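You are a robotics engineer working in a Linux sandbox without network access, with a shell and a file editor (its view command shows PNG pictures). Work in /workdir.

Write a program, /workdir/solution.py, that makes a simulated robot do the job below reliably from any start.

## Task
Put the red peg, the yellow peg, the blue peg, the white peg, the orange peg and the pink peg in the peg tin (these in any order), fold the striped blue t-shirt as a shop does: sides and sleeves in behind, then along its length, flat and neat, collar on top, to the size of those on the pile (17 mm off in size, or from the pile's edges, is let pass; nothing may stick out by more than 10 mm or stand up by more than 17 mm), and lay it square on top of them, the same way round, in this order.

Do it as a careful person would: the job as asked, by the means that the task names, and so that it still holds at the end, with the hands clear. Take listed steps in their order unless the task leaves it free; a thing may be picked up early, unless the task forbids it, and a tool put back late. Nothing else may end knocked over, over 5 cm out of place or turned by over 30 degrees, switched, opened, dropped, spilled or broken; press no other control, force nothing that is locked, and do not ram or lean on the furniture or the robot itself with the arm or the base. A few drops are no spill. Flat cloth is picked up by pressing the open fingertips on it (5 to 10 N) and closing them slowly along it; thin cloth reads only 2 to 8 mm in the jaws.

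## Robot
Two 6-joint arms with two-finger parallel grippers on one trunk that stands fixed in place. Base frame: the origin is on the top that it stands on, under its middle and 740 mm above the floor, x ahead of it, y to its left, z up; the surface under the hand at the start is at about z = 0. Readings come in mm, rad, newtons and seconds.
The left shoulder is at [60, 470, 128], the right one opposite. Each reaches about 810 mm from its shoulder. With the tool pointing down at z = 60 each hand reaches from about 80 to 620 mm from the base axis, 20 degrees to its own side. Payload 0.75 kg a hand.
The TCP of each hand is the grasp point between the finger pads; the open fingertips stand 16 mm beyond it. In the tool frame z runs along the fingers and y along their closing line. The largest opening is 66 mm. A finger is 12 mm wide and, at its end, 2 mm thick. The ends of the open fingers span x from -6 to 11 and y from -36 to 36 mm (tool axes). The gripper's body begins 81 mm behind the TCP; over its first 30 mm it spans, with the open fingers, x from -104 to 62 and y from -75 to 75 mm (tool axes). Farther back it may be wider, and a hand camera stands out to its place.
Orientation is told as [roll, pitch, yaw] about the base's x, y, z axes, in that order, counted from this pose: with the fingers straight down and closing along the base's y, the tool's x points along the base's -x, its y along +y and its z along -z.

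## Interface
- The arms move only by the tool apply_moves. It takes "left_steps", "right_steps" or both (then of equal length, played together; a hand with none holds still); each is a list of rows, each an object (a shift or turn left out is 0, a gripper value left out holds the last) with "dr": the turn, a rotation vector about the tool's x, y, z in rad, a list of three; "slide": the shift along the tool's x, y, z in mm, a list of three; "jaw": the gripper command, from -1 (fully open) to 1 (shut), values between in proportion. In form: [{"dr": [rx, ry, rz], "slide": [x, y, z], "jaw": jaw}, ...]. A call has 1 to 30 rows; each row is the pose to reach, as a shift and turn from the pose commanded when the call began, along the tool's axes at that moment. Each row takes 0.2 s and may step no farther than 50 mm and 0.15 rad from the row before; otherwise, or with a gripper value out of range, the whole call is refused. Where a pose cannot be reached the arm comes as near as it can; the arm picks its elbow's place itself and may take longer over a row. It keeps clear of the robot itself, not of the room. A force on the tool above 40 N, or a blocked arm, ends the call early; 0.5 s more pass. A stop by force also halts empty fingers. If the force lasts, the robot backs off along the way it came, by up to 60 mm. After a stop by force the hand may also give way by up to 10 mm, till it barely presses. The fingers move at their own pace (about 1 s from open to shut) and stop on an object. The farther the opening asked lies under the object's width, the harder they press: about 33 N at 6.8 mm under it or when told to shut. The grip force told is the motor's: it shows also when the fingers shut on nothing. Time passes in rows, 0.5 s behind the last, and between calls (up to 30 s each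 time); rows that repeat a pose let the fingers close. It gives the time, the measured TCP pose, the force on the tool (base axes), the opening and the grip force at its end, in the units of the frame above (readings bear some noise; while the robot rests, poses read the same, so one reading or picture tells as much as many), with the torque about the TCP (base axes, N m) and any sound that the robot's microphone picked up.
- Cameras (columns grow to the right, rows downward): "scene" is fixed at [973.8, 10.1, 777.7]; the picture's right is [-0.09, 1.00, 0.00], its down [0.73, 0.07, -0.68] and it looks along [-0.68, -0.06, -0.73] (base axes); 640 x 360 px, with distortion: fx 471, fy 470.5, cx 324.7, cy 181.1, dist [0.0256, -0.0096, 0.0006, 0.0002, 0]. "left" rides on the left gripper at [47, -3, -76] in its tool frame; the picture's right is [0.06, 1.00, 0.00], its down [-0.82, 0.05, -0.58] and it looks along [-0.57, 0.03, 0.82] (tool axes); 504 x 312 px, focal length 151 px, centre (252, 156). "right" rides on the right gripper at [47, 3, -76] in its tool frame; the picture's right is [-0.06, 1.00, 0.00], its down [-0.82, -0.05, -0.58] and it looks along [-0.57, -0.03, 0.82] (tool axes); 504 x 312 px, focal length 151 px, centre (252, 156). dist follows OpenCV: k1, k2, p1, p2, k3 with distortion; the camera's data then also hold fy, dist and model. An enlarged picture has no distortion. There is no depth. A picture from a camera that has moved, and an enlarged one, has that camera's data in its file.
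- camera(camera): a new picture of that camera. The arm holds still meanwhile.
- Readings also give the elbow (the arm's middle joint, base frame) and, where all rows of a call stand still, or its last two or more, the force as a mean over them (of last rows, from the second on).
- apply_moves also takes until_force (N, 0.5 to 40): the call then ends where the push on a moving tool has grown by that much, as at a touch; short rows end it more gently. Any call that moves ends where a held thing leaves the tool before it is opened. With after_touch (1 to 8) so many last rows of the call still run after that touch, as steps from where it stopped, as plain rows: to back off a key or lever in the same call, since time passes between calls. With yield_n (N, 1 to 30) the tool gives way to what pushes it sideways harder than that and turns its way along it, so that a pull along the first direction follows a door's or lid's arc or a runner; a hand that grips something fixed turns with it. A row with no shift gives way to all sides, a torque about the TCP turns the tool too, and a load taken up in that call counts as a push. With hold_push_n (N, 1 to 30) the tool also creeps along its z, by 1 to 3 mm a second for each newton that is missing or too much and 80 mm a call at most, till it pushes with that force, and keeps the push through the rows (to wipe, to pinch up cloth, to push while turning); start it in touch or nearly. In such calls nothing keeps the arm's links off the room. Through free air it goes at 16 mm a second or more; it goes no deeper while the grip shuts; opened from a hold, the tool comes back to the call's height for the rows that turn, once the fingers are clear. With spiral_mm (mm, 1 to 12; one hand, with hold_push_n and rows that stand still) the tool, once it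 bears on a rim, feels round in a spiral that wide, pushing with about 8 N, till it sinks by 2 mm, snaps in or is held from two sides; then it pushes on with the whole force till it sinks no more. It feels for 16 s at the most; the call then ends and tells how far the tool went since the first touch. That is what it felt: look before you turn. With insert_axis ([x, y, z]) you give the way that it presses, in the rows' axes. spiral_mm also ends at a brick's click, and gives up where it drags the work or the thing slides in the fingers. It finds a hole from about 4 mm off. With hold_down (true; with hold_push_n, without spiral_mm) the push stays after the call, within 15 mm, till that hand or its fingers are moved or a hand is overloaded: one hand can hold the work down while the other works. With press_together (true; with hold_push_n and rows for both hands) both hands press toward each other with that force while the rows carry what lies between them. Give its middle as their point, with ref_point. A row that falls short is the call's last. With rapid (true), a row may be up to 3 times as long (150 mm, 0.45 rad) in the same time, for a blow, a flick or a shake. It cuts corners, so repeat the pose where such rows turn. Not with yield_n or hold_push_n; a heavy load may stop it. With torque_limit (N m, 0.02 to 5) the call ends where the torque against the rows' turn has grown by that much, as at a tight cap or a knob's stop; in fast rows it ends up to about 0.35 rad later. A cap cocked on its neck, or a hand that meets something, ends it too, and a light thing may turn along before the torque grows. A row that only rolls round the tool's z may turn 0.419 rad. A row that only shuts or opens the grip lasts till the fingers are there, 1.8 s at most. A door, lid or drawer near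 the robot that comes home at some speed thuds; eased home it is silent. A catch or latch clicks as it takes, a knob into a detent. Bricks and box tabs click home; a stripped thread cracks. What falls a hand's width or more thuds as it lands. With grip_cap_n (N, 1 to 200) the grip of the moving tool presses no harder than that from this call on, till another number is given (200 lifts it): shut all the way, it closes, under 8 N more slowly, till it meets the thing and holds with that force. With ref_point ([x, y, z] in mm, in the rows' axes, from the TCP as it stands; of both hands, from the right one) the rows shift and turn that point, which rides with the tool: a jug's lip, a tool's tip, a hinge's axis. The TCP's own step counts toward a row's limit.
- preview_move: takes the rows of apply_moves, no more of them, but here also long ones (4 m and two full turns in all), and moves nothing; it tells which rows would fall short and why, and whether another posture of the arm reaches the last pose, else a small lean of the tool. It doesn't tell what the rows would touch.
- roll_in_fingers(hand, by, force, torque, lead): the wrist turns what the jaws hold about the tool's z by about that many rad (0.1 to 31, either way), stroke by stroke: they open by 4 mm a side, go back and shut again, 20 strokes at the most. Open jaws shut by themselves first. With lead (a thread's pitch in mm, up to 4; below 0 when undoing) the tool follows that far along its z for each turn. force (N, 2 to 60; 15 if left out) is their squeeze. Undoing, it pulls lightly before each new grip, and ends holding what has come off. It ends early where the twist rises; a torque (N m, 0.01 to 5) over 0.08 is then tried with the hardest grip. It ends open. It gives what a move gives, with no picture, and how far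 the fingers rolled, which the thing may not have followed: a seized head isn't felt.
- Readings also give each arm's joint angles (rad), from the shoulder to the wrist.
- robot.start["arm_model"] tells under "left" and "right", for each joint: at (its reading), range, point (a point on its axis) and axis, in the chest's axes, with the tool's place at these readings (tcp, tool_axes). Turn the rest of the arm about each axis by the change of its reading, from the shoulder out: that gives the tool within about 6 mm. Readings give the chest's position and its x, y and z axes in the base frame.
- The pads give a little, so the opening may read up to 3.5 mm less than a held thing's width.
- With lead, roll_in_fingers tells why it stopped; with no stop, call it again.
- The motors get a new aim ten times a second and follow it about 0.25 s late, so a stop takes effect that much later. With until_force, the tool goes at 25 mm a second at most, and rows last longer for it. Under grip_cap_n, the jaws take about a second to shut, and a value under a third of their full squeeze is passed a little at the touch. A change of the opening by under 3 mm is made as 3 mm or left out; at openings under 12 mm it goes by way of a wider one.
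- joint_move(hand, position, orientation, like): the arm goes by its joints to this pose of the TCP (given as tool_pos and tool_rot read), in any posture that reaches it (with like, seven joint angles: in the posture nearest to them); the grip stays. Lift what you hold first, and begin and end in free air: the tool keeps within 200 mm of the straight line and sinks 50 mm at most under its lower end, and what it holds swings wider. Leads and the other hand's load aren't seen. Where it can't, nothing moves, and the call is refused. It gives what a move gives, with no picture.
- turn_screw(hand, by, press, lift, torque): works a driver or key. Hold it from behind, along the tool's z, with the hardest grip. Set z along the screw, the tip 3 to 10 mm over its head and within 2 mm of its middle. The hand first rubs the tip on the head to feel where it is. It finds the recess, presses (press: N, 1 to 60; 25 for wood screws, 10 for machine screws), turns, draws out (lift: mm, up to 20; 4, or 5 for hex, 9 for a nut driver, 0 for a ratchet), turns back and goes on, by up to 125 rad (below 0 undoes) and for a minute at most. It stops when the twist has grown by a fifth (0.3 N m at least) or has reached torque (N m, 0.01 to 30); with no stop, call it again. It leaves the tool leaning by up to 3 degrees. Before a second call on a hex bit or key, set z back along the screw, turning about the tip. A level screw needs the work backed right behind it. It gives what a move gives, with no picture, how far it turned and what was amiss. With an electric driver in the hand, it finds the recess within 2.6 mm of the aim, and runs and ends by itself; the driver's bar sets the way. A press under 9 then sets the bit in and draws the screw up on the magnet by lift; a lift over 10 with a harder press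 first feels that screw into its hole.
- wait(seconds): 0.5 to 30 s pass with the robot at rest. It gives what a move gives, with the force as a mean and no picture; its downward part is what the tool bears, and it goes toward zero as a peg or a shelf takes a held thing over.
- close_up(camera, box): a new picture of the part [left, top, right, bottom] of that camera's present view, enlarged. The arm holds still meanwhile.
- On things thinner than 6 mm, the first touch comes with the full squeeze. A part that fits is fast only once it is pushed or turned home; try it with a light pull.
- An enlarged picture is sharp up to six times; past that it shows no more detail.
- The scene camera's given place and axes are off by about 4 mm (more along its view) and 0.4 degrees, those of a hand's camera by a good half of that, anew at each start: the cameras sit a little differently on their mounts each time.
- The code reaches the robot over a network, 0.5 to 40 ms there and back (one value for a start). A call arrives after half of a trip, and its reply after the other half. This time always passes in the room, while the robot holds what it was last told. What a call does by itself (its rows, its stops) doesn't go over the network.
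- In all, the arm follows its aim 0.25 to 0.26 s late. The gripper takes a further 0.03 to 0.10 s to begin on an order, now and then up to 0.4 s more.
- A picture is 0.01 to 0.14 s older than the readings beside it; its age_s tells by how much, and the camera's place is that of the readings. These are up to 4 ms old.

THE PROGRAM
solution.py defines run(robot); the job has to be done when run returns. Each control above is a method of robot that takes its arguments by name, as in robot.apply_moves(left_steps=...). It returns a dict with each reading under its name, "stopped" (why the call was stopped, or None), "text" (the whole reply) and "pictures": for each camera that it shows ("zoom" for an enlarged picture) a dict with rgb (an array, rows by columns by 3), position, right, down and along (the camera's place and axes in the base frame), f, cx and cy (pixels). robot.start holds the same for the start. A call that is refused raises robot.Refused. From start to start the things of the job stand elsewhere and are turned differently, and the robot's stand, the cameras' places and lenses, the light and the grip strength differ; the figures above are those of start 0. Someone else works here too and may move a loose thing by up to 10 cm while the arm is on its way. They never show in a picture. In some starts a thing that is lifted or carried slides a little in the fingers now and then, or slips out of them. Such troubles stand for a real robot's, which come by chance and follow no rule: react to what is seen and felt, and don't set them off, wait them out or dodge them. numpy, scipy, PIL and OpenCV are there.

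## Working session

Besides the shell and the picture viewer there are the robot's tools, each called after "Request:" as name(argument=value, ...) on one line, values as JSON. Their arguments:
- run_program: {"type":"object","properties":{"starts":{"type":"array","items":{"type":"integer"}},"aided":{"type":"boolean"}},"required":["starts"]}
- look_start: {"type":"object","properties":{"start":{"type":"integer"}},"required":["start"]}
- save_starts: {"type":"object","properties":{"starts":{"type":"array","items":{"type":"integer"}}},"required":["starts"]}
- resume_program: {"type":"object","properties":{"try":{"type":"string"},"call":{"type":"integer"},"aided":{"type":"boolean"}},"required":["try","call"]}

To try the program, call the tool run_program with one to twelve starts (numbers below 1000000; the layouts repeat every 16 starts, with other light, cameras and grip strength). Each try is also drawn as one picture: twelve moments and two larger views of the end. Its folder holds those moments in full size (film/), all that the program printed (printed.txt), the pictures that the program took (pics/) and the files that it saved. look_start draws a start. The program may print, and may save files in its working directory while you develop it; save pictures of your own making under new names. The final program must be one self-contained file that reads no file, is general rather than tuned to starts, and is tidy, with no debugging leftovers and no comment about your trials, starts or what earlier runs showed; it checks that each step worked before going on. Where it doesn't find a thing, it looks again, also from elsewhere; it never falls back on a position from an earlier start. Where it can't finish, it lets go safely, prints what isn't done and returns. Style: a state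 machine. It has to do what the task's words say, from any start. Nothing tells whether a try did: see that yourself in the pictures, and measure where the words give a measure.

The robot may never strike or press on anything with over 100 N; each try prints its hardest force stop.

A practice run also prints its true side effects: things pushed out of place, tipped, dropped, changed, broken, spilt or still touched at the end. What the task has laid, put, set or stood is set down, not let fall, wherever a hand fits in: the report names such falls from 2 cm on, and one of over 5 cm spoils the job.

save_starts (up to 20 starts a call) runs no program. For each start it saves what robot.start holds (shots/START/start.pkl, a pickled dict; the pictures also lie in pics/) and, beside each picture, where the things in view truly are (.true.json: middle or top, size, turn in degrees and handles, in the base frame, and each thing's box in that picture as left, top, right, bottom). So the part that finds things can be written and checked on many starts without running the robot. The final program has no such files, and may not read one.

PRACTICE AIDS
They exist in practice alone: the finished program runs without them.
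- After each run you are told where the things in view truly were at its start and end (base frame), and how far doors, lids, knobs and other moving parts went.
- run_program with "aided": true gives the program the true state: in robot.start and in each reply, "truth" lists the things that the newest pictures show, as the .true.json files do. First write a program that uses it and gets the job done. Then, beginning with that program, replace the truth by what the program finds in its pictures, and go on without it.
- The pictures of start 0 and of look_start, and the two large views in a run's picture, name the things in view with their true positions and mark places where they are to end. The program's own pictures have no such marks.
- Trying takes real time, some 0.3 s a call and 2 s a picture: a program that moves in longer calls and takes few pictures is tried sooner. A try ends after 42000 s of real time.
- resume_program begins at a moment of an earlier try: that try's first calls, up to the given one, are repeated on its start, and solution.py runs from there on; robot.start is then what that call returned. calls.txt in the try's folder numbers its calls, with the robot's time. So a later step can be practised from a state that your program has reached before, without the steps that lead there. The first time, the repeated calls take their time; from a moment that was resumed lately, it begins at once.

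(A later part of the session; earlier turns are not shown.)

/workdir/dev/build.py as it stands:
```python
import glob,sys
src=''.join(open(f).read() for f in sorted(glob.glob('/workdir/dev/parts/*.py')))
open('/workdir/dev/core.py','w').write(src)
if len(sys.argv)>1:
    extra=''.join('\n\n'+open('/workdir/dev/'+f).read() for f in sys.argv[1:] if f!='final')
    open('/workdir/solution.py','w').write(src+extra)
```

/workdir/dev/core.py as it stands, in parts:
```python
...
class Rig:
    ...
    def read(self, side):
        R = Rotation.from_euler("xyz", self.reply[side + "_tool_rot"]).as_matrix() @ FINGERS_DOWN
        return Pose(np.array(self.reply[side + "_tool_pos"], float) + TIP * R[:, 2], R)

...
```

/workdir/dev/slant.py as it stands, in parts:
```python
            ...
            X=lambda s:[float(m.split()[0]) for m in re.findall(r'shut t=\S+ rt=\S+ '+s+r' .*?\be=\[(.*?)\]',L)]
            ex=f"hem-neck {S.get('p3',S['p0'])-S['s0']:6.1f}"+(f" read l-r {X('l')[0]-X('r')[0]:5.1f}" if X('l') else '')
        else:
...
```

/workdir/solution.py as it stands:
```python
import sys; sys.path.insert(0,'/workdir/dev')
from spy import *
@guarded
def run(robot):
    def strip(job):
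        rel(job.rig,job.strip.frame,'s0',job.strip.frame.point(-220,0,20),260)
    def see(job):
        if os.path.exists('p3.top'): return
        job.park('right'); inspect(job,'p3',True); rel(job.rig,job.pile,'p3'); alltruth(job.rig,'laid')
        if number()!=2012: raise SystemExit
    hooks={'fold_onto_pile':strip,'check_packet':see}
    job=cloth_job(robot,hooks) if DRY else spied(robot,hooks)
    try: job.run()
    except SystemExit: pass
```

```bash
cd /workdir/dev; sed -i "s/S.get('p3',S\['p0'\])/(S['p3'] if 'p3' in S else S['p0'])/" slant.py; set -f; python3 slant.py '035_*' '033_*'; cat parts/65_fold.py
```

```text
035_start1016     4.6   -0.5   -5.1   99.7 hem-neck   -9.0 read l-r   0.9
035_start1018     1.4    0.9   -0.5  100.9 hem-neck    4.5 read l-r   1.3
035_start1019    -4.1   -2.7    1.5  101.1 hem-neck    7.5 read l-r   2.7
035_start1022    -1.2   -4.0   -2.8  100.1 hem-neck    7.5 read l-r  -0.2
035_start2004     6.1   -0.0   -6.1  101.9 hem-neck   -9.0 read l-r  -0.2
035_start2008     2.4    0.8   -1.6   99.9 hem-neck   -7.0 read l-r  -0.6
035_start2009     2.1    0.2   -1.8   98.7 hem-neck    6.5 read l-r  -4.3
035_start2010     2.7   -0.8   -3.5  100.8 hem-neck   -1.5 read l-r  -1.2
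035_start2012     1.5   -1.0   -2.4   99.3 hem-neck   13.5 read l-r   1.2
035_start2013     1.5    2.4    0.9   99.4 hem-neck    8.5 read l-r  -1.3
035_start2014     1.1   -1.0   -2.1   97.7 hem-neck    5.5 read l-r   2.4
035_start2015     4.3    2.7   -1.6  101.9 hem-neck  -14.0 read l-r   0.5
033_start1008     3.5    2.4   -1.0   97.9 hem-neck   -9.0 read l-r  -3.3
033_start1009     1.8   -0.9   -2.7   99.9 hem-neck   -2.0 read l-r  -1.6
033_start1010     5.6    3.3   -2.3  104.1 hem-neck  -22.5 read l-r   0.5
033_start1012     2.5   -1.6   -4.0  102.5 hem-neck    5.5 read l-r  -1.1
033_start1016     6.4   -0.6   -7.0   98.6 hem-neck  -14.0 read l-r   1.6
033_start1018     5.9    2.6   -3.3  101.8 hem-neck  -10.5 read l-r  -1.8
033_start1019    -3.0   -2.0    1.0  104.3 hem-neck  -14.0 read l-r  -0.4
033_start1021     2.6    0.9   -1.7   96.9 hem-neck   -5.0 read l-r  -1.8
033_start1022    -3.4   -4.4   -1.0  100.2 hem-neck   -5.0 read l-r  -1.5
033_start1023     2.1    0.0   -2.0   96.4 hem-neck   12.0 read l-r   0.6
033_start12       1.1   -0.6   -1.7   96.3 hem-neck   12.0 read l-r   3.0
033_start3        3.0    1.6   -1.4   99.2 hem-neck  -10.5 read l-r  -2.0
mean           [  2.1  -0.1  -2.2 100. ] [2.8 2.  2.  2.1]


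# ---------------------------------------------------------------- folding

SIDE_GRIPS = {"right": -403.0, "left": -22.0}       # where along the shirt each hand lifts its right fold
STRIP_WIDTHS = {"right": 180.0, "left": 182.0}
SIDE_LEANS = {"right": 0.0, "left": 42.0}           # the left hand pinches at the lean that its reach demands later
SIDE_TENSION = {"right": -5.0, "left": 5.0}
SMOOTHING_SPOTS = {"right": -365.0, "left": -90.0}
MIDDLE_GRIP = -218.0

# How the hands hold the strip by its middle: their place along it, their height and their distance from its
# middle line, the right and the left hand's inward lean, and how far the fingers trail backward.
# Held this far in, the sleeves stay behind the front while it hangs.
Hold = namedtuple("Hold", "u z reach right left trail")
PINCHED = Hold(MIDDLE_GRIP, 6, 40, 38, 35, 0)
LIFTING = (Hold(MIDDLE_GRIP, 20, 42, 40, 36, 0), Hold(MIDDLE_GRIP - 8, 85, 43, 62, 50, -10),
           Hold(MIDDLE_GRIP - 22, 170, 43, 62, 50, -15), Hold(MIDDLE_GRIP - 30, 255, 43, 62, 50, -10))
LAYING = (Hold(-148, 272, 43, 62, 50, 22), Hold(-148, 217, 43, 62, 50, 22), Hold(-82, 212, 43, 62, 50, 22),
          Hold(-5, 142, 44, 62, 50, 18), Hold(62, 80, 48, 54, 43, 8), Hold(87, 66, 49, 46, 37, 0))
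LEAVING = (Hold(108, 69, 49, 46, 37, 0), Hold(100, 150, 82, 46, 37, 0))
# Degrees by which the pair of hands is turned, as the two arms trail their commands differently.
PINCH_TURN, LAY_TURN = -1.9, 2.5
CLOTH_WIDTHS = (2.35, 12.0)     # what the jaws read on a pleat of both the shirt's layers
PINCH_PRESS, PAT_PRESS, STROKE_PRESS = 7.0, 7.0, 3.0
TRUNK_CLEARANCE = 105.0


def follow(rig, waypoints, pace):
    rig.go({side: [poses[side] for poses in waypoints] for side in waypoints[0]}, pace=pace)


def pinch_pose(arm, point, yaw):
    """The pose within reach that best pinches across this bearing."""
    options = sorted(((spin / 12) ** 2 + ((lean - SIDE_LEANS[arm.side]) / 35) ** 2, spin, lean)
                     for spin in np.arange(-45.0, 46.0, 3.0) for lean in np.arange(-50.0, 51.0, 2.0))
    for _, spin, lean in options:
        pose = Pose(point, attitude(yaw + spin, lean))
        if arm.stretch(pose) <= MOST_STRETCH and (pose.p - HAND * pose.R[:, 2])[0] > TRUNK_CLEARANCE:
            return pose
    raise Trouble(f"the shirt is out of the {arm.side} hand's reach")


def pinch(rig, poses, opening):
    """Presses the open fingertips on the cloth and closes them along it."""
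    rig.go({side: [Step(raised(pose, 70), opening)] for side, pose in poses.items()}, pace=45)
    rig.go({side: [raised(pose, 12)] * 2 for side, pose in poses.items()}, pace=20)
    for side, pose in poses.items():
        rig.arms[side].trim[:2] += 0.8 * (pose.p - rig.pose(side).p)[:2]
    rig.play({side: [Step(raised(pose, 5))] + [Step(pose, None, PINCH_PRESS * share) for share in (0, 0.5, 1, 1)]
              for side, pose in poses.items()})
    rig.play({side: [Step(pose, opening * (0.8 - 0.2 * i), PINCH_PRESS + i % 2 - 0.5) for i in range(5)]
              + [Step(pose, None, PINCH_PRESS / 2)] for side, pose in poses.items()})


def check_hold(rig):
    for side in rig.arms:
        if not CLOTH_WIDTHS[0] < rig.width(side) < CLOTH_WIDTHS[1]:
            raise Trouble(f"the {side} hand has no good hold of the cloth")


def let_go(rig, sides, opening, rise=80.0):
    rig.play({side: [Step(rig.goal(side), opening)] for side in sides})
    rig.go({side: [raised(rig.goal(side), rise)] for side in sides})


def stroke(rig, starts, ends, press):
    """Draws the fingertips over the cloth."""
    follow(rig, [{side: Step(raised(pose, 40), 36.0) for side, pose in starts.items()}] * 2, 30)
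    rig.play({side: [Step(raised(start, 8)), Step(start)]
              + [Step(blend(start, ends[side], t), None, press) for t in (0, 0, 0, 0.33, 0.67, 1, 1)]
              + [Step(raised(ends[side], z)) for z in (12, 26, 40)] for side, start in starts.items()})


def draw_flat(rig, shirt, side):
    """Draws the open shirt's right side outward, which takes the ridge of a hand's pinch out of it."""
    start, end = (Pose(shirt.point(SMOOTHING_SPOTS[side], v, 3), attitude(shirt.yaw, SIDE_LEANS[side])) for v in (-127, -160))
    rig.travel(side, raised(start, 120))
    stroke(rig, {side: start}, {side: end}, PINCH_PRESS)
    rig.go({side: [raised(end, 120)]}, pace=45)


def lay_strip(rig, poses, place):
    """Lifts the shirt by its right fold and lays it down in a Z: left side, then the front over both sides."""
    def lifted(height):
        return {side: Pose(pose.p + SIDE_TENSION[side] * place.u + height * (UP + 0.1 * place.v), pose.R)
                for side, pose in poses.items()}

    def route(side, way):
        width = STRIP_WIDTHS[side]
        short, fold = 180.0 - width, 17.0 - width / 2
        points = {"up": [(-95 - short, 280), (-115 - short, 362 - short / 2)] + [(-115 - short, 362 - short / 2)] * 2,
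                  "over": [(v - short, z - short / 2) for v, z in ((-105, 338), (-60, 320), (-20, 285))]
                  + [(fold + width + 9, width + 4)],
                  "back": [(fold + 72, 75), (fold + 18, 22), (fold, 12)]}[way]
        return [Pose(place.point(SIDE_GRIPS[side] + SIDE_TENSION[side], v, z), attitude(place.yaw, SIDE_LEANS[side]))
                for v, z in points]

    follow(rig, [{side: raised(pose, 10) for side, pose in poses.items()}, lifted(40)], 15)
    check_hold(rig)
    follow(rig, [lifted(107)], 30)
    check_hold(rig)
    for way, pace in (("up", 30), ("over", 22), ("back", 22)):
        rig.go({side: route(side, way) for side in poses}, pace=pace)


def middle_poses(frame, hold):
    """The hands either side of a frame's middle line, closing along it."""
    trail = turn(np.radians(hold.trail) * frame.v)
    return {"right": Pose(frame.point(hold.u, -hold.reach, hold.z), trail @ attitude(frame.yaw + 84, hold.right)),
            "left": Pose(frame.point(hold.u, hold.reach, hold.z), trail @ attitude(frame.yaw - 90, hold.left))}


def lay_on_pile(rig, strip, pile):
    """Lifts the strip by its middle, so that it hangs in half, and draws it over the pile's edge onto its top."""
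    way = pile.turned_at(LAYING[-1].u, LAY_TURN)
    laying, leaving = ([middle_poses(way, hold) for hold in holds] for holds in (LAYING, LEAVING))
    for stage in ([middle_poses(strip, hold) for hold in LIFTING], laying[:1]):
        follow(rig, stage, 30)
        check_hold(rig)
    follow(rig, laying[1:], 20)
    rig.play({side: [Step(rig.goal(side), 50.0)] for side in rig.arms})
    follow(rig, leaving, 14)


def pat(rig, spots, opening):
    """Presses the open fingertips of both hands on the cloth, at one pair of poses after another."""
    def steps(pose):
        return ([Step(raised(pose, 35), opening), Step(raised(pose, 8))]
                + [Step(pose, None, PAT_PRESS * share) for share in (0, 0.5, 1, 1)] + [Step(raised(pose, z)) for z in (12, 35)])

    follow(rig, [{side: Step(raised(pose, 60), opening) for side, pose in spots[0].items()}], 45)
    rig.play({side: [step for poses in spots for step in steps(poses[side])] for side in rig.arms})


def smooth_packet(rig, pile):
    """Strokes the pinches' pleats out of the fold, then pats the shirt flat."""
    stroke(rig, *(middle_poses(pile, Hold(76, 60, reach, 39, 35, 0)) for reach in (42, 54)), STROKE_PRESS)
    spots = [middle_poses(pile, Hold(u, 58, reach, lean, lean - 3, 0))
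             for u, reach, lean in ((64, 51, 32), (64, 74, 24), (-8, 70, 24), (-8, 30, 43), (64, 30, 43))]
    pat(rig, spots, FULL_OPENING)
    follow(rig, [middle_poses(pile, Hold(76, 170, 90, 30, 26, 0))], 45)
```

```bash
cd /workdir/dev; cat parts/80_job.py
```

```text
# ---------------------------------------------------------------- the job

TABLE = Frame((0.0, 0.0), 0.0)
PEG_AREA = ((90.0, 760.0), (-510.0, 160.0))
PEG_LOOKOUTS = ((470, -330), (450, -150), (260, -230), (400, 0), (250, -60))
SHIRT_LOOKOUTS = ((380, 200), (380, 0), (380, 400))
PILE_LOOKOUTS = ((400, 570), (440, 440), (320, 660), (300, 300))
TOLERANCE = 17.0


class Job:
    """Each state does one step, checks it and gives the next state."""

    def __init__(self, robot):
        self.rig = Rig(robot)
        self.right, self.left = self.rig.arms["right"], self.rig.arms["left"]
        self.shirt = self.tin = self.strip = self.pile = self.home = None
        self.colour, self.grasp, self.loaded = None, None, False
        self.lying, self.stowed, self.ruled_out = {}, set(), []
        self.put_back = {}      # where the hands set down what they hold if a step fails
        self.to_do = ["put the pegs in the tin", "fold the shirt's sides in", "lay the folded shirt square on the pile"]

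    def run(self):
        # After a trouble: how often the state may fail, where to take it up again, and where to go on without it.
        remedies = {
            self.find_shirt: (3, self.find_shirt, None),
            self.check_tin: (3, self.check_tin, None),
            self.find_pegs: (2, self.check_tin, self.fold_sides),
            self.pick_peg: (10, self.find_pegs, self.fold_sides),
            self.stow_peg: (8, self.check_tin, self.fold_sides),
            self.fold_sides: (4, self.flatten_shirt, None),
            self.flatten_shirt: (2, self.flatten_shirt, None),
            self.check_strip: (2, self.check_strip, self.return_pile),
            self.fetch_pile: (3, self.fetch_pile, self.return_pile),
            self.fold_onto_pile: (3, self.check_strip, self.return_pile),
            self.smooth_shirt: (1, None, self.check_packet),
            self.check_packet: (2, self.check_packet, self.return_pile),
            self.return_pile: (3, self.return_pile, None)}
        state, failures = self.find_shirt, Counter()
        while state is not None:
            try:
                state = state()
            except (Trouble, ValueError, self.rig.robot.Refused) as trouble:
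                print(f"{state.__name__}: {trouble}")
                self.make_safe()
                failures[state] += 1
                allowed, again, without = remedies[state]
                state = again if failures[state] < allowed else without
        self.make_safe()
        print("Not done: " + "; ".join(self.to_do) if self.to_do else "Done.")

    def make_safe(self):
        """Sets down what the hands hold, opens them and lifts them clear."""
        rig, held, self.put_back = self.rig, self.put_back, {}
        far = any(np.linalg.norm((rig.goal(side).p - pose.p)[:2]) > 25 for side, pose in held.items())
        routes = {side: [at_height(rig.goal(side), max(rig.goal(side).p[2], CARRY_HEIGHT)), at_height(pose, CARRY_HEIGHT)] * far
                  + [raised(pose, 4)] for side, pose in held.items()}
        moves = [lambda: rig.go(routes), lambda: rig.play({side: [Step(rig.goal(side), 42.0)] for side in held})] if held else []
        moves.append(lambda: rig.go({side: [at_height(rig.goal(side), max(rig.goal(side).p[2], 150.0))] for side in rig.arms}))
        for move in moves:
            try:
                move()
            except (Trouble, rig.robot.Refused) as trouble:
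                print(f"make_safe: {trouble}")

    def done(self, task):
        self.to_do = [other for other in self.to_do if not other.startswith(task)]

    def park(self, *sides):
        for side in sides:
            self.rig.travel(side, PARKED[side])

    def look_down(self, side, target, height, yaw):
        self.rig.travel(side, viewpoint(self.rig.arms[side], target, height, yaw))
        return self.rig.look(side)

    # ------------------------------------------------------------ bearings

    def shirt_views(self):
        yield self.rig.picture("scene")
        for target in SHIRT_LOOKOUTS:
            yield self.look_down("left", at(target, 0), 400, -90)

    def find_shirt(self):
        """Finds the open shirt, and uses its print to learn the errors of both arms."""
        self.park("left", "right")
        shirt = next(filter(None, map(locate_open_shirt, self.shirt_views())), None)
        if shirt is None:
            raise Trouble("the open shirt was not found")
        sightings = []
        for side in self.rig.arms:
            sightings += sight_shirt(self.rig, side, shirt)
            self.park(side)
        self.shirt, misfits = calibrate(self.rig, sightings, shirt)
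        good = Counter(sighting.side for sighting, misfit in zip(sightings, misfits) if misfit < 30)
        if min(good[side] for side in self.rig.arms) < 3:
            raise Trouble("the hands' pictures of the shirt do not agree")
        return self.find_pegs

    # ------------------------------------------------------------ pegs

    def peg_views(self):
        """Pictures of the right hand's part of the table, each taken only when it is asked for."""
        self.park("right")
        whole = self.rig.picture("scene")
        corners = whole.project([[x, y, 0] for x in PEG_AREA[0] for y in (-460.0, 30.0)])
        box = np.r_[np.maximum(corners.min(0), 0), np.minimum(corners.max(0), whole.rgb.shape[1::-1])]
        if (box[2:] - box[:2] > 40).all():
            yield self.rig.picture("scene", box)
        yield whole
        for target in PEG_LOOKOUTS:
            yield self.look_down("right", at(target, 0), 330, 80)

    def in_tin(self, peg):
        return self.tin is not None and (np.abs(self.tin.local(peg.origin)) < (90, 70)).all()

    def tin_in(self, view):
        return facing_like(find_tin(Plan(view, Sheet(TABLE, *PEG_AREA, 2.0, 30.0))), self.tin.yaw if self.tin else 0.0)

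    def check_tin(self):
        """Looks into the tin: where it stands and which pegs are in it."""
        guess = self.tin or next(filter(None, map(self.tin_in, self.peg_views())), None)
        for height in (275, 350) if guess else ():
            view = self.look_down("right", guess.point(0, 0, 20), height, outward(self.right, guess, 90).yaw)
            self.tin = self.tin_in(view)
            if self.tin is not None:
                break
        else:
            raise Trouble("the tin was not found")
        self.stowed = pegs_in_tin(view, self.tin)
        if len(self.stowed) < len(PEGS):
            return self.pick_peg if self.lying else self.find_pegs
        self.done("put the pegs")
        return self.fold_sides

    def find_pegs(self):
        self.lying, missing = {}, set(PEGS) - self.stowed
        for view in self.peg_views():
            self.tin = self.tin or self.tin_in(view)
            plan = Plan(view, Sheet(TABLE, *PEG_AREA, 1.5, 9.0))
            for colour in missing - set(self.lying):
                peg = find_peg(plan, colour, self.shirt, self.ruled_out)
                if peg is not None and not self.in_tin(peg):
                    self.lying[colour] = peg
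            if len(self.lying) == len(missing):
                break
        if not self.lying:
            raise Trouble("seen neither in the tin nor on the table: " + ", ".join(sorted(missing)))
        return self.pick_peg if self.stowed else self.check_tin

    def pick_peg(self):
        rig = self.rig
        self.colour = min(self.lying, key=lambda colour: np.linalg.norm(self.lying[colour].origin - self.right.shoulder))
        peg = self.lying.pop(self.colour)
        for _ in range(4):
            guess, hover = peg, over(plan_grasp(self.right, peg), 80)
            rig.travel("right", raised(hover, 40))
            rig.go({"right": [Step(hover, 42.0), hover]})
            peg = find_peg(Plan(rig.look("right"), around(guess.origin, 160, 1.0, 9.0)), self.colour, self.shirt)
            if peg is None or self.in_tin(peg):
                self.ruled_out.append(guess.origin)
                raise Trouble(f"the {self.colour} peg is not where it was seen")
            if np.linalg.norm(peg.origin - guess.origin) < 30 and abs(wrap(peg.yaw - guess.yaw, 180)) < 20:
                break
        self.grasp = plan_grasp(self.right, peg)
        come_down(rig, "right", self.grasp.pose, 28)
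        rig.play({"right": [Step(self.grasp.pose, 0.0)]})
        rig.go({"right": [raised(self.grasp.pose, 12), at_height(self.grasp.pose, CARRY_HEIGHT)]}, pace=25)
        if not holds_peg(rig, "right"):
            raise Trouble(f"the {self.colour} peg was not caught")
        self.put_back = {"right": self.grasp.pose}
        return self.stow_peg

    def sight_tin(self):
        """Looks at the tin from just over it, and from higher up if it has gone from there."""
        for height in (125.0, 200.0, 125.0, 260.0, 125.0):
            way = outward(self.right, self.tin, 90)
            self.rig.go({"right": [Pose(way.point(-8, 0, height), attitude(way.yaw))] * 3}, pace=40)
            view = self.rig.look("right")
            tin = self.tin_in(view)
            if tin is not None:
                self.tin = tin
                if np.linalg.norm(tin.origin - way.origin) < 35 and height < 150:
                    return view
        raise Trouble("the tin is not where it was seen")

    def stow_peg(self):
        rig = self.rig
        offset = held_offset(rig, "right", self.sight_tin(), self.grasp, self.colour)
        pose = set_down_pose(self.right, self.tin, SLOTS[len(self.stowed)], self.grasp, offset)
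        rig.go({"right": [at_height(pose, CARRY_HEIGHT)]})
        come_down(rig, "right", pose, 65 - pose.p[2], until_force=16.0)
        if not holds_peg(rig, "right"):
            raise Trouble(f"the {self.colour} peg was lost on the way")
        if rig.pose("right").p[2] > pose.p[2] + 24:
            raise Trouble(f"the {self.colour} peg met something on its way into the tin")
        self.put_back = {}
        let_go(rig, ["right"], 28.0, 120 - pose.p[2])
        self.stowed.add(self.colour)
        return self.pick_peg if self.lying else self.check_tin

    # ------------------------------------------------------------ the shirt

    def sight_open_shirt(self):
        """The open shirt's frame, and whether it lies flat."""
        self.park("right")
        for u in (-225, -300, -150):
            view = self.look_down("left", self.shirt.point(u, 0), 330, self.shirt.yaw - 90)
            for most_misfit in (FLAT, RUMPLED):
                shirt = locate_open_shirt(view, most_misfit)
                if shirt is not None:
                    return shirt, most_misfit == FLAT
        raise Trouble("the shirt does not lie open")

    def flatten_shirt(self):
        """Smooths the open shirt after a pinch that came to nothing."""
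        for attempt in range(3):
            self.shirt, flat = self.sight_open_shirt()
            if flat and attempt:
                break
            for side in self.rig.arms:
                draw_flat(self.rig, self.shirt, side)
                self.park(side)
        return self.fold_sides

    def fold_sides(self):
        rig, (shirt, _) = self.rig, self.sight_open_shirt()
        if np.linalg.norm(shirt.origin - self.shirt.origin) > 10 or abs(wrap(shirt.yaw - self.shirt.yaw)) > 2:
            self.shirt = shirt
        poses = {side: pinch_pose(rig.arms[side], self.shirt.point(u, 6 - STRIP_WIDTHS[side] / 2, 3), self.shirt.yaw)
                 for side, u in SIDE_GRIPS.items()}
        for side, pose in poses.items():
            rig.travel(side, raised(pose, 120))
        self.put_back = poses
        pinch(rig, poses, 40.0)
        check_hold(rig)
        tin_edge = max(self.tin.point(*corner)[1] for corner in TIN)
        place = Frame((545.0, max(40.0, tin_edge + 110)), -1.0)
        lay_strip(rig, poses, place)
        self.put_back = {}
        let_go(rig, poses, 40.0)
        self.strip = Strip(place, 0.0, 0.0)
        return self.check_strip

    def check_strip(self):
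        rig, place = self.rig, self.strip.frame
        poses = {side: viewpoint(rig.arms[side], place.point(-220, 30 * sign, 9), 290, -90 * sign, 18)
                 for side, sign in (("left", 1), ("right", -1))}
        rig.go({side: [Step(pose, FULL_OPENING), pose] for side, pose in poses.items()}, pace=45)
        strip = measure_strip([rig.look(side) for side in rig.arms], place)
        if abs(strip.width - 180) > 30 or abs(strip.length - 425) > 35 or abs(wrap(strip.frame.yaw - place.yaw)) > 20:
            raise Trouble(f"the shirt lies askew or is {strip.length:.0f} by {strip.width:.0f} mm with its sides in")
        self.strip = strip
        self.done("fold the shirt's sides")
        return self.fetch_pile

    def sight_pile(self):
        """Looks for the pile where it should be, then round about."""
        find, level = (find_loaded_pile, 54.0) if self.loaded else (find_pile, 33.0)
        for target in ([self.pile.origin] if self.pile else []) + list(PILE_LOOKOUTS):
            yaw = self.pile.yaw if self.pile else self.shirt.yaw
            for _ in range(2):
                view = self.look_down("left", at(target, 40), 390, yaw - 90)
                pile = find(Plan(view, around(target, 300, 2.0, level)), yaw)
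                if pile is None:
                    break
                self.pile = pile
                if np.linalg.norm(pile.origin - at(target, 0)) < 45 and abs(pile.yaw - yaw) < 20:
                    return
                target, yaw = pile.origin, pile.yaw
        raise Trouble("the pile was not found")

    def slide_pile(self, goal, kerb=-np.inf):
        """Pushes the pile to a goal, with a look after each stroke."""
        for _ in range(5):
            strokes = plan_strokes(self.pile, goal, kerb, self.loaded)
            if not strokes:
                break
            self.pile = push_pile(self.rig, self.pile, strokes[0])
            self.sight_pile()
        if np.linalg.norm(self.pile.origin - goal.origin) > 35 or abs(wrap(self.pile.yaw - goal.yaw)) > 16:
            raise Trouble("the pile did not come to its place")

    def fetch_pile(self):
        self.sight_pile()
        if self.home is None:
            self.home = self.pile
            self.to_do.append("put the pile back in its place")
        edge = self.strip.frame.point(MIDDLE_GRIP, self.strip.width / 2)[1]
        self.slide_pile(Frame((280.0, edge + 105), 0.0), edge - 2)
        return self.fold_onto_pile

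    def fold_onto_pile(self):
        rig, strip = self.rig, self.strip.frame.turned_at(MIDDLE_GRIP, PINCH_TURN)
        poses = middle_poses(strip, PINCHED)
        rig.travel("left", raised(poses["left"], 150))
        self.put_back = poses
        pinch(rig, poses, 50.0)
        check_hold(rig)
        lay_on_pile(rig, strip, self.pile)
        self.put_back, self.loaded = {}, True
        return self.smooth_shirt

    def smooth_shirt(self):
        smooth_packet(self.rig, self.pile)
        return self.check_packet

    def check_packet(self):
        self.park("right")
        over_edges = measure_packet(self.look_down("left", self.pile.point(0, 0, 60), 370, self.pile.yaw - 90), self.pile)
        if max(np.abs(over_edges).max(), np.abs(over_edges.reshape(2, 2).sum(1)).max()) > TOLERANCE:
            raise Trouble(f"the shirt reaches {np.round(over_edges).tolist()} mm beyond the pile's edges")
        self.done("lay the folded shirt")
        return self.return_pile

    def return_pile(self):
        if self.home is not None:
            self.park("right")
            self.sight_pile()
            self.slide_pile(self.home)
            self.done("put the pile back")
        return None


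def run(robot):
    Job(robot).run()
```

```bash
cd /workdir/dev; python3 build.py final; cp ../solution.py sol_036.py; wc -l ../solution.py; grep -n "import\|open(" ../solution.py; python3 -c "
import ast,sys
ast.parse(open('/workdir/solution.py').read()); sys.path.insert(0,'/workdir'); import solution; print('ok', solution.run)"
```

```text
1402 ../solution.py
2:from collections import Counter, namedtuple
4:import cv2
5:import numpy as np
6:from scipy.optimize import least_squares
7:from scipy.spatial.transform import Rotation
ok <function run at 0x7ff01f095760>
```

Request:
run_program(starts=[3008,3009,3010,3011,3012,3013,3014,3015,3020,3021,3022,3023])

```text
start 3008: the program ran to its end; ended at 303 s after 193 calls; force stops 0; side effects: none; picture: runs/036_start3008/film.png
truly, at the start (base frame, mm): peg middle [577.0, -238.0, 8.0], turned -145.0 degrees; tin top [216.0, -165.0, 4.0], turned 92.0 degrees; peg middle [515.0, -13.0, 8.0], turned -68.0 degrees; peg middle [398.0, -289.0, 8.0], turned 73.0 degrees; peg middle [399.0, -114.0, 8.0], turned 79.0 degrees; peg middle [506.0, -268.0, 8.0], turned -100.0 degrees; peg middle [341.0, -158.0, 8.0], turned 75.0 degrees; striped blue t-shirt middle [334.0, 200.0, 2.0], its own corners (two of the hem, then the upper outer ends) [[565.0, 33.0, 2.0], [566.0, 366.0, 2.0], [219.0, 452.0, 3.0], [219.0, -52.0, 3.0]], the middle of its top edge [131.0, 200.0, 2.0], 100% lying open; peg tin middle [216.0, -165.0, 25.0], turned 92.0 degrees
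truly, at the end (base frame, mm): peg middle [210.0, -186.0, 29.0], turned -177.0 degrees; tin top [211.0, -166.0, 4.0], turned 92.0 degrees; peg middle [228.0, -143.0, 29.0], turned -177.0 degrees; peg middle [170.0, -167.0, 12.0], turned 92.0 degrees; peg middle [196.0, -162.0, 12.0], turned 90.0 degrees; peg middle [223.0, -166.0, 12.0], turned -85.0 degrees; peg middle [253.0, -162.0, 12.0], turned 94.0 degrees; striped blue t-shirt middle [400.0, 590.0, 53.0], its own corners (two of the hem, then the upper outer ends) [[300.0, 579.0, 51.0], [302.0, 632.0, 47.0], [350.0, 590.0, 58.0], [357.0, 642.0, 55.0]], the middle of its top edge [293.0, 605.0, 46.0], 28% lying open; folded cream t-shirt middle [396.0, 590.0, 31.0], turned 83.0 degrees; folded red t-shirt middle [389.0, 592.0, 10.0], turned 82.0 degrees; peg tin middle [211.0, -166.0, 25.0], turned 92.0 degrees
pick_peg: the orange peg was not caught
Done.

start 3009: the program ran to its end; ended at 296 s after 184 calls; force stops 0; side effects: none; picture: runs/036_start3009/film.png
truly, at the start (base frame, mm): peg middle [572.0, -274.0, 8.0], turned -136.0 degrees; tin top [210.0, -227.0, 4.0], turned 117.0 degrees; peg middle [491.0, -62.0, 8.0], turned -113.0 degrees; peg middle [497.0, -305.0, 8.0], turned 96.0 degrees; peg middle [402.0, -191.0, 8.0], turned 99.0 degrees; peg middle [364.0, -312.0, 8.0], turned -119.0 degrees; peg middle [467.0, -206.0, 8.0], turned 84.0 degrees; striped blue t-shirt middle [313.0, 146.0, 2.0], its own corners (two of the hem, then the upper outer ends) [[542.0, -24.0, 2.0], [547.0, 309.0, 2.0], [202.0, 400.0, 3.0], [195.0, -105.0, 3.0]], the middle of its top edge [110.0, 149.0, 2.0], 100% lying open; peg tin middle [210.0, -227.0, 25.0], turned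 117.0 degrees
truly, at the end (base frame, mm): peg middle [216.0, -245.0, 29.0], turned -153.0 degrees; tin top [210.0, -227.0, 4.0], turned 117.0 degrees; peg middle [199.0, -210.0, 29.0], turned -152.0 degrees; peg middle [194.0, -236.0, 12.0], turned 119.0 degrees; peg middle [247.0, -207.0, 12.0], turned 118.0 degrees; peg middle [172.0, -247.0, 12.0], turned -64.0 degrees; peg middle [222.0, -222.0, 12.0], turned 118.0 degrees; striped blue t-shirt middle [321.0, 593.0, 54.0], its own corners (two of the hem, then the upper outer ends) [[236.0, 549.0, 49.0], [219.0, 568.0, 48.0], [268.0, 571.0, 50.0], [267.0, 633.0, 59.0]], the middle of its top edge [226.0, 537.0, 50.0], 27% lying open; peg tin middle [210.0, -227.0, 25.0], turned 117.0 degrees
Done.

start 3010: the program ran to its end; ended at 319 s after 201 calls; force stops 0; side effects: none; picture: runs/036_start3010/film.png
truly, at the start (base frame, mm): peg middle [560.0, -265.0, 8.0], turned 81.0 degrees; tin top [279.0, -174.0, 4.0], turned 126.0 degrees; peg middle [465.0, -18.0, 8.0], turned -86.0 degrees; peg middle [567.0, -147.0, 8.0], turned 63.0 degrees; peg middle [502.0, -179.0, 8.0], turned 75.0 degrees; peg middle [431.0, -256.0, 8.0], turned -88.0 degrees; peg middle [439.0, -115.0, 8.0], turned 91.0 degrees; striped blue t-shirt middle [334.0, 200.0, 2.0], its own corners (two of the hem, then the upper outer ends) [[565.0, 33.0, 2.0], [566.0, 366.0, 2.0], [219.0, 452.0, 3.0], [219.0, -52.0, 3.0]], the middle of its top edge [131.0, 200.0, 2.0], 100% lying open; peg tin middle [279.0, -174.0, 25.0], turned 126.0 degrees
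truly, at the end (base frame, mm): peg middle [289.0, -163.0, 12.0], turned 125.0 degrees; tin top [283.0, -169.0, 4.0], turned 125.0 degrees; peg middle [278.0, -145.0, 29.0], turned -145.0 degrees; peg middle [288.0, -186.0, 29.0], turned 33.0 degrees; peg middle [264.0, -181.0, 12.0], turned 124.0 degrees; peg middle [243.0, -196.0, 12.0], turned -56.0 degrees; peg middle [315.0, -147.0, 12.0], turned 124.0 degrees; striped blue t-shirt middle [410.0, 596.0, 54.0], its own corners (two of the hem, then the upper outer ends) [[326.0, 559.0, 55.0], [313.0, 579.0, 49.0], [352.0, 570.0, 59.0], [342.0, 634.0, 57.0]], the middle of its top edge [313.0, 556.0, 47.0], 27% lying open; folded cream t-shirt middle [407.0, 598.0, 31.0], turned 107.0 degrees; folded red t-shirt middle [405.0, 591.0, 10.0], turned 109.0 degrees; peg tin middle [283.0, -169.0, 25.0], turned 125.0 degrees
pick_peg: the white peg was not caught
Done.

start 3011: the program ran to its end; ended at 310 s after 191 calls; force stops 0; side effects: none; picture: runs/036_start3011/film.png
truly, at the start (base frame, mm): peg middle [566.0, -247.0, 8.0], turned -76.0 degrees; tin top [292.0, -224.0, 4.0], turned 122.0 degrees; peg middle [570.0, -87.0, 8.0], turned -101.0 degrees; peg middle [511.0, -267.0, 8.0], turned 86.0 degrees; peg middle [516.0, -79.0, 8.0], turned 103.0 degrees; peg middle [426.0, -243.0, 8.0], turned -91.0 degrees; peg middle [427.0, -23.0, 8.0], turned 80.0 degrees; striped blue t-shirt middle [334.0, 200.0, 2.0], its own corners (two of the hem, then the upper outer ends) [[565.0, 33.0, 2.0], [566.0, 366.0, 2.0], [219.0, 452.0, 3.0], [219.0, -52.0, 3.0]], the middle of its top edge [131.0, 200.0, 2.0], 100% lying open; peg tin middle [292.0, -224.0, 25.0], turned 122.0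 degrees
truly, at the end (base frame, mm): peg middle [270.0, -228.0, 12.0], turned -53.0 degrees; tin top [284.0, -217.0, 4.0], turned 126.0 degrees; peg middle [271.0, -203.0, 29.0], turned -144.0 degrees; peg middle [319.0, -192.0, 12.0], turned 128.0 degrees; peg middle [298.0, -230.0, 29.0], turned 37.0 degrees; peg middle [248.0, -243.0, 12.0], turned -54.0 degrees; peg middle [295.0, -209.0, 12.0], turned 128.0 degrees; striped blue t-shirt middle [394.0, 633.0, 54.0], its own corners (two of the hem, then the upper outer ends) [[331.0, 556.0, 51.0], [313.0, 586.0, 51.0], [365.0, 596.0, 52.0], [325.0, 667.0, 59.0]], the middle of its top edge [301.0, 573.0, 43.0], 27% lying open; folded cream t-shirt middle [383.0, 629.0, 31.0], turned 120.0 degrees; folded red t-shirt middle [383.0, 630.0, 10.0], turned 120.0 degrees; peg tin middle [284.0, -217.0, 25.0], turned 126.0 degrees
Done.

start 3012: the program ran to its end; ended at 296 s after 184 calls; force stops 0; side effects: none; picture: runs/036_start3012/film.png
truly, at the start (base frame, mm): peg middle [558.0, -262.0, 8.0], turned 71.0 degrees; tin top [201.0, -198.0, 4.0], turned 83.0 degrees; peg middle [564.0, -126.0, 8.0], turned -116.0 degrees; peg middle [385.0, -116.0, 8.0], turned 99.0 degrees; peg middle [525.0, -28.0, 8.0], turned 93.0 degrees; peg middle [412.0, -292.0, 8.0], turned -109.0 degrees; peg middle [460.0, -41.0, 8.0], turned 93.0 degrees; striped blue t-shirt middle [334.0, 200.0, 2.0], its own corners (two of the hem, then the upper outer ends) [[565.0, 33.0, 2.0], [566.0, 366.0, 2.0], [219.0, 452.0, 3.0], [219.0, -52.0, 3.0]], the middle of its top edge [131.0, 200.0, 2.0], 100% lying open; peg tin middle [201.0, -198.0, 25.0], turned 83.0 degrees
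truly, at the end (base frame, mm): peg middle [186.0, -194.0, 12.0], turned 83.0 degrees; tin top [201.0, -198.0, 4.0], turned 83.0 degrees; peg middle [196.0, -215.0, 29.0], turned 173.0 degrees; peg middle [246.0, -202.0, 12.0], turned 84.0 degrees; peg middle [203.0, -179.0, 29.0], turned -7.0 degrees; peg middle [159.0, -195.0, 12.0], turned -96.0 degrees; peg middle [215.0, -202.0, 12.0], turned 81.0 degrees; striped blue t-shirt middle [372.0, 624.0, 54.0], its own corners (two of the hem, then the upper outer ends) [[281.0, 590.0, 52.0], [271.0, 629.0, 46.0], [319.0, 615.0, 51.0], [316.0, 678.0, 60.0]], the middle of its top edge [266.0, 601.0, 44.0], 26% lying open; folded cream t-shirt middle [364.0, 620.0, 31.0], turned 100.0 degrees; folded red t-shirt middle [360.0, 610.0, 10.0], turned 99.0 degrees; peg tin middle [201.0, -198.0, 25.0], turned 83.0 degrees
Done.

start 3013: the program ran to its end; ended at 286 s after 180 calls; force stops 0; side effects: none; picture: runs/036_start3013/film.png
truly, at the start (base frame, mm): peg middle [620.0, -318.0, 8.0], turned 88.0 degrees; tin top [282.0, -254.0, 4.0], turned 125.0 degrees; peg middle [591.0, -67.0, 8.0], turned -79.0 degrees; peg middle [612.0, -221.0, 8.0], turned 79.0 degrees; peg middle [546.0, -176.0, 8.0], turned 90.0 degrees; peg middle [430.0, -209.0, 8.0], turned -89.0 degrees; peg middle [462.0, -67.0, 8.0], turned 143.0 degrees; striped blue t-shirt middle [384.0, 150.0, 2.0], its own corners (two of the hem, then the upper outer ends) [[615.0, -17.0, 2.0], [616.0, 316.0, 2.0], [269.0, 402.0, 3.0], [269.0, -102.0, 3.0]], the middle of its top edge [181.0, 150.0, 2.0], 100% lying open; peg tin middle [282.0, -254.0, 25.0], turned 125.0 degrees
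truly, at the end (base frame, mm): peg middle [292.0, -247.0, 12.0], turned 125.0 degrees; tin top [282.0, -254.0, 4.0], turned 125.0 degrees; peg middle [285.0, -228.0, 29.0], turned -146.0 degrees; peg middle [289.0, -270.0, 29.0], turned 36.0 degrees; peg middle [314.0, -229.0, 12.0], turned 126.0 degrees; peg middle [242.0, -280.0, 12.0], turned -58.0 degrees; peg middle [266.0, -264.0, 12.0], turned -55.0 degrees; striped blue t-shirt middle [366.0, 575.0, 54.0], its own corners (two of the hem, then the upper outer ends) [[259.0, 599.0, 53.0], [276.0, 634.0, 49.0], [312.0, 585.0, 52.0], [373.0, 650.0, 57.0]], the middle of its top edge [268.0, 618.0, 52.0], 26% lying open; folded cream t-shirt middle [361.0, 575.0, 31.0], turned 65.0 degrees; peg tin middle [282.0, -254.0, 25.0], turned 125.0 degrees; folded red t-shirt middle [351.0, 571.0, 10.0], turned 64.0 degrees
Done.

start 3014: the program ran to its end; ended at 286 s after 182 calls; force stops 0; side effects: none; picture: runs/036_start3014/film.png
truly, at the start (base frame, mm): peg middle [584.0, -322.0, 8.0], turned 90.0 degrees; tin top [319.0, -237.0, 4.0], turned 55.0 degrees; peg middle [568.0, -114.0, 8.0], turned -102.0 degrees; peg middle [532.0, -327.0, 8.0], turned 81.0 degrees; peg middle [515.0, -145.0, 8.0], turned 99.0 degrees; peg middle [479.0, -284.0, 8.0], turned -86.0 degrees; peg middle [383.0, -66.0, 8.0], turned 110.0 degrees; striped blue t-shirt middle [338.0, 144.0, 2.0], its own corners (two of the hem, then the upper outer ends) [[566.0, -27.0, 2.0], [573.0, 306.0, 2.0], [228.0, 398.0, 3.0], [218.0, -106.0, 3.0]], the middle of its top edge [135.0, 148.0, 2.0], 100% lying open; peg tin middle [319.0, -237.0, 25.0], turned 55.0 degrees
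truly, at the end (base frame, mm): peg middle [332.0, -242.0, 12.0], turned 56.0 degrees; tin top [319.0, -237.0, 4.0], turned 55.0 degrees; peg middle [339.0, -227.0, 29.0], turned 147.0 degrees; peg middle [355.0, -260.0, 12.0], turned 54.0 degrees; peg middle [309.0, -253.0, 29.0], turned -35.0 degrees; peg middle [282.0, -211.0, 12.0], turned -124.0 degrees; peg middle [306.0, -228.0, 12.0], turned 55.0 degrees; striped blue t-shirt middle [401.0, 576.0, 54.0], its own corners (two of the hem, then the upper outer ends) [[303.0, 594.0, 49.0], [309.0, 628.0, 48.0], [340.0, 570.0, 59.0], [391.0, 652.0, 57.0]], the middle of its top edge [302.0, 623.0, 50.0], 26% lying open; folded cream t-shirt middle [395.0, 583.0, 31.0], turned 63.0 degrees; peg tin middle [319.0, -237.0, 25.0], turned 55.0 degrees; folded red t-shirt middle [384.0, 579.0, 10.0], turned 62.0 degrees
Done.

start 3015: the program ran to its end; ended at 296 s after 187 calls; force stops 0; side effects: none; picture: runs/036_start3015/film.png
truly, at the start (base frame, mm): peg middle [627.0, -329.0, 8.0], turned 77.0 degrees; tin top [334.0, -294.0, 4.0], turned 100.0 degrees; peg middle [604.0, -167.0, 8.0], turned -83.0 degrees; peg middle [576.0, -376.0, 8.0], turned 84.0 degrees; peg middle [456.0, -167.0, 8.0], turned 93.0 degrees; peg middle [525.0, -332.0, 8.0], turned 97.0 degrees; peg middle [512.0, -174.0, 8.0], turned 109.0 degrees; striped blue t-shirt middle [384.0, 100.0, 2.0], its own corners (two of the hem, then the upper outer ends) [[615.0, -67.0, 2.0], [616.0, 266.0, 2.0], [269.0, 352.0, 3.0], [269.0, -152.0, 3.0]], the middle of its top edge [181.0, 100.0, 2.0], 100% lying open; peg tin middle [334.0, -294.0, 25.0], turned 100.0 degrees
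truly, at the end (base frame, mm): peg middle [336.0, -312.0, 29.0], turned 9.0 degrees; tin top [334.0, -294.0, 4.0], turned 100.0 degrees; peg middle [342.0, -271.0, 29.0], turned -170.0 degrees; peg middle [317.0, -296.0, 12.0], turned 98.0 degrees; peg middle [376.0, -286.0, 12.0], turned 100.0 degrees; peg middle [288.0, -301.0, 12.0], turned 97.0 degrees; peg middle [347.0, -292.0, 12.0], turned 97.0 degrees; striped blue t-shirt middle [486.0, 475.0, 52.0], its own corners (two of the hem, then the upper outer ends) [[383.0, 430.0, 54.0], [380.0, 499.0, 51.0], [435.0, 421.0, 51.0], [449.0, 532.0, 55.0]], the middle of its top edge [378.0, 449.0, 53.0], 28% lying open; peg tin middle [334.0, -294.0, 25.0], turned 100.0 degrees; folded cream t-shirt middle [487.0, 478.0, 31.0], turned 94.0 degrees; folded red t-shirt middle [483.0, 470.0, 10.0], turned 93.0 degrees
Done.

start 3020: the program ran to its end; ended at 314 s after 201 calls; force stops 0; side effects: none; picture: runs/036_start3020/film.png
truly, at the start (base frame, mm): peg middle [578.0, -381.0, 8.0], turned 97.0 degrees; tin top [244.0, -294.0, 4.0], turned 93.0 degrees; peg middle [569.0, -241.0, 8.0], turned -92.0 degrees; peg middle [377.0, -272.0, 8.0], turned 120.0 degrees; peg middle [512.0, -274.0, 8.0], turned 120.0 degrees; peg middle [462.0, -386.0, 8.0], turned -113.0 degrees; peg middle [406.0, -155.0, 8.0], turned 101.0 degrees; striped blue t-shirt middle [334.0, 100.0, 2.0], its own corners (two of the hem, then the upper outer ends) [[565.0, -67.0, 2.0], [566.0, 266.0, 2.0], [219.0, 352.0, 3.0], [219.0, -152.0, 3.0]], the middle of its top edge [131.0, 100.0, 2.0], 100% lying open; folded cream t-shirt middle [354.0, 540.0, 31.0], turned 106.0 degrees; folded red t-shirt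 middle [345.0, 529.0, 10.0], turned 104.0 degrees; peg tin middle [244.0, -294.0, 25.0], turned 93.0 degrees
truly, at the end (base frame, mm): peg middle [245.0, -313.0, 29.0], turned 2.0 degrees; tin top [244.0, -294.0, 4.0], turned 93.0 degrees; peg middle [241.0, -273.0, 29.0], turned -177.0 degrees; peg middle [201.0, -300.0, 12.0], turned -86.0 degrees; peg middle [258.0, -295.0, 12.0], turned -86.0 degrees; peg middle [288.0, -294.0, 12.0], turned -87.0 degrees; peg middle [228.0, -294.0, 12.0], turned 95.0 degrees; striped blue t-shirt middle [363.0, 544.0, 54.0], its own corners (two of the hem, then the upper outer ends) [[298.0, 491.0, 43.0], [268.0, 524.0, 50.0], [317.0, 511.0, 48.0], [312.0, 595.0, 62.0]], the middle of its top edge [251.0, 518.0, 43.0], 28% lying open; peg tin middle [244.0, -294.0, 25.0], turned 93.0 degrees; folded cream t-shirt middle [356.0, 541.0, 31.0], turned 107.0 degrees; folded red t-shirt middle [353.0, 535.0, 10.0], turned 106.0 degrees
pick_peg: the blue peg was not caught
Done.

start 3021: the program ran to its end; ended at 315 s after 193 calls; force stops 0; side effects: none; picture: runs/036_start3021/film.png
truly, at the start (base frame, mm): peg middle [611.0, -312.0, 8.0], turned 79.0 degrees; tin top [357.0, -237.0, 4.0], turned 78.0 degrees; peg middle [536.0, -67.0, 8.0], turned -113.0 degrees; peg middle [562.0, -327.0, 8.0], turned 84.0 degrees; peg middle [624.0, -85.0, 8.0], turned 70.0 degrees; peg middle [571.0, -206.0, 8.0], turned -116.0 degrees; peg middle [485.0, -77.0, 8.0], turned 92.0 degrees; striped blue t-shirt middle [407.0, 142.0, 2.0], its own corners (two of the hem, then the upper outer ends) [[642.0, -20.0, 2.0], [635.0, 313.0, 2.0], [288.0, 392.0, 2.0], [297.0, -113.0, 3.0]], the middle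 of its top edge [204.0, 138.0, 2.0], 100% lying open; peg tin middle [357.0, -237.0, 25.0], turned 78.0 degrees
truly, at the end (base frame, mm): peg middle [399.0, -249.0, 12.0], turned 79.0 degrees; tin top [357.0, -237.0, 4.0], turned 78.0 degrees; peg middle [367.0, -258.0, 29.0], turned 169.0 degrees; peg middle [315.0, -225.0, 12.0], turned 77.0 degrees; peg middle [366.0, -216.0, 29.0], turned -11.0 degrees; peg middle [343.0, -236.0, 12.0], turned -104.0 degrees; peg middle [373.0, -241.0, 12.0], turned 81.0 degrees; striped blue t-shirt middle [429.0, 566.0, 55.0], its own corners (two of the hem, then the upper outer ends) [[333.0, 515.0, 55.0], [327.0, 565.0, 50.0], [372.0, 563.0, 60.0], [385.0, 615.0, 56.0]], the middle of its top edge [325.0, 525.0, 54.0], 27% lying open; folded cream t-shirt middle [426.0, 571.0, 31.0], turned 106.0 degrees; folded red t-shirt middle [421.0, 565.0, 10.0], turned 105.0 degrees; peg tin middle [357.0, -237.0, 25.0], turned 78.0 degrees
Done.

start 3022: the program ran to its end; ended at 297 s after 187 calls; force stops 0; side effects: none; picture: runs/036_start3022/film.png
truly, at the start (base frame, mm): peg middle [586.0, -254.0, 8.0], turned 96.0 degrees; tin top [265.0, -208.0, 4.0], turned 89.0 degrees; peg middle [555.0, -114.0, 8.0], turned -105.0 degrees; peg middle [406.0, -143.0, 8.0], turned 89.0 degrees; peg middle [504.0, -50.0, 8.0], turned 85.0 degrees; peg middle [469.0, -236.0, 8.0], turned -108.0 degrees; peg middle [446.0, -15.0, 8.0], turned 87.0 degrees; striped blue t-shirt middle [334.0, 200.0, 2.0], its own corners (two of the hem, then the upper outer ends) [[565.0, 33.0, 2.0], [566.0, 366.0, 2.0], [219.0, 452.0, 3.0], [219.0, -52.0, 3.0]], the middle of its top edge [131.0, 200.0,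 2.0], 100% lying open; peg tin middle [265.0, -208.0, 25.0], turned 89.0 degrees
truly, at the end (base frame, mm): peg middle [248.0, -206.0, 12.0], turned 87.0 degrees; tin top [265.0, -208.0, 4.0], turned 89.0 degrees; peg middle [263.0, -186.0, 29.0], turned 178.0 degrees; peg middle [307.0, -210.0, 12.0], turned 88.0 degrees; peg middle [262.0, -228.0, 29.0], turned 0.0 degrees; peg middle [221.0, -208.0, 12.0], turned -89.0 degrees; peg middle [277.0, -208.0, 12.0], turned 88.0 degrees; striped blue t-shirt middle [465.0, 595.0, 53.0], its own corners (two of the hem, then the upper outer ends) [[369.0, 580.0, 53.0], [368.0, 600.0, 54.0], [409.0, 606.0, 50.0], [419.0, 660.0, 57.0]], the middle of its top edge [354.0, 592.0, 49.0], 26% lying open; folded cream t-shirt middle [458.0, 596.0, 31.0], turned 90.0 degrees; folded red t-shirt middle [453.0, 591.0, 10.0], turned 89.0 degrees; peg tin middle [265.0, -208.0, 25.0], turned 89.0 degrees
Done.

start 3023: the program ran to its end; ended at 339 s after 210 calls; force stops 0; side effects: none; picture: runs/036_start3023/film.png
truly, at the start (base frame, mm): peg middle [569.0, -291.0, 8.0], turned 51.0 degrees; tin top [174.0, -209.0, 4.0], turned 83.0 degrees; peg middle [570.0, -152.0, 8.0], turned -90.0 degrees; peg middle [395.0, -225.0, 8.0], turned 74.0 degrees; peg middle [516.0, -72.0, 8.0], turned 88.0 degrees; peg middle [406.0, -329.0, 8.0], turned -52.0 degrees; peg middle [465.0, -195.0, 8.0], turned 98.0 degrees; striped blue t-shirt middle [334.0, 150.0, 2.0], its own corners (two of the hem, then the upper outer ends) [[565.0, -17.0, 2.0], [565.0, 316.0, 2.0], [219.0, 402.0, 3.0], [219.0, -102.0, 3.0]], the middle of its top edge [131.0, 150.0, 2.0], 100% lying open; peg tin middle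 [174.0, -209.0, 25.0], turned 83.0 degrees
truly, at the end (base frame, mm): peg middle [188.0, -212.0, 12.0], turned 81.0 degrees; tin top [174.0, -209.0, 4.0], turned 83.0 degrees; peg middle [188.0, -231.0, 29.0], turned 169.0 degrees; peg middle [215.0, -216.0, 12.0], turned 84.0 degrees; peg middle [177.0, -189.0, 29.0], turned -7.0 degrees; peg middle [129.0, -206.0, 12.0], turned 85.0 degrees; peg middle [158.0, -205.0, 12.0], turned 83.0 degrees; striped blue t-shirt middle [323.0, 596.0, 53.0], its own corners (two of the hem, then the upper outer ends) [[233.0, 597.0, 47.0], [227.0, 635.0, 48.0], [252.0, 580.0, 58.0], [302.0, 661.0, 60.0]], the middle of its top edge [215.0, 603.0, 46.0], 28% lying open; folded cream t-shirt middle [313.0, 590.0, 31.0], turned 80.0 degrees; folded red t-shirt middle [301.0, 593.0, 10.0], turned 79.0 degrees; peg tin middle [174.0, -209.0, 25.0], turned 83.0 degrees
pick_peg: the red peg was not caught
Done.
```

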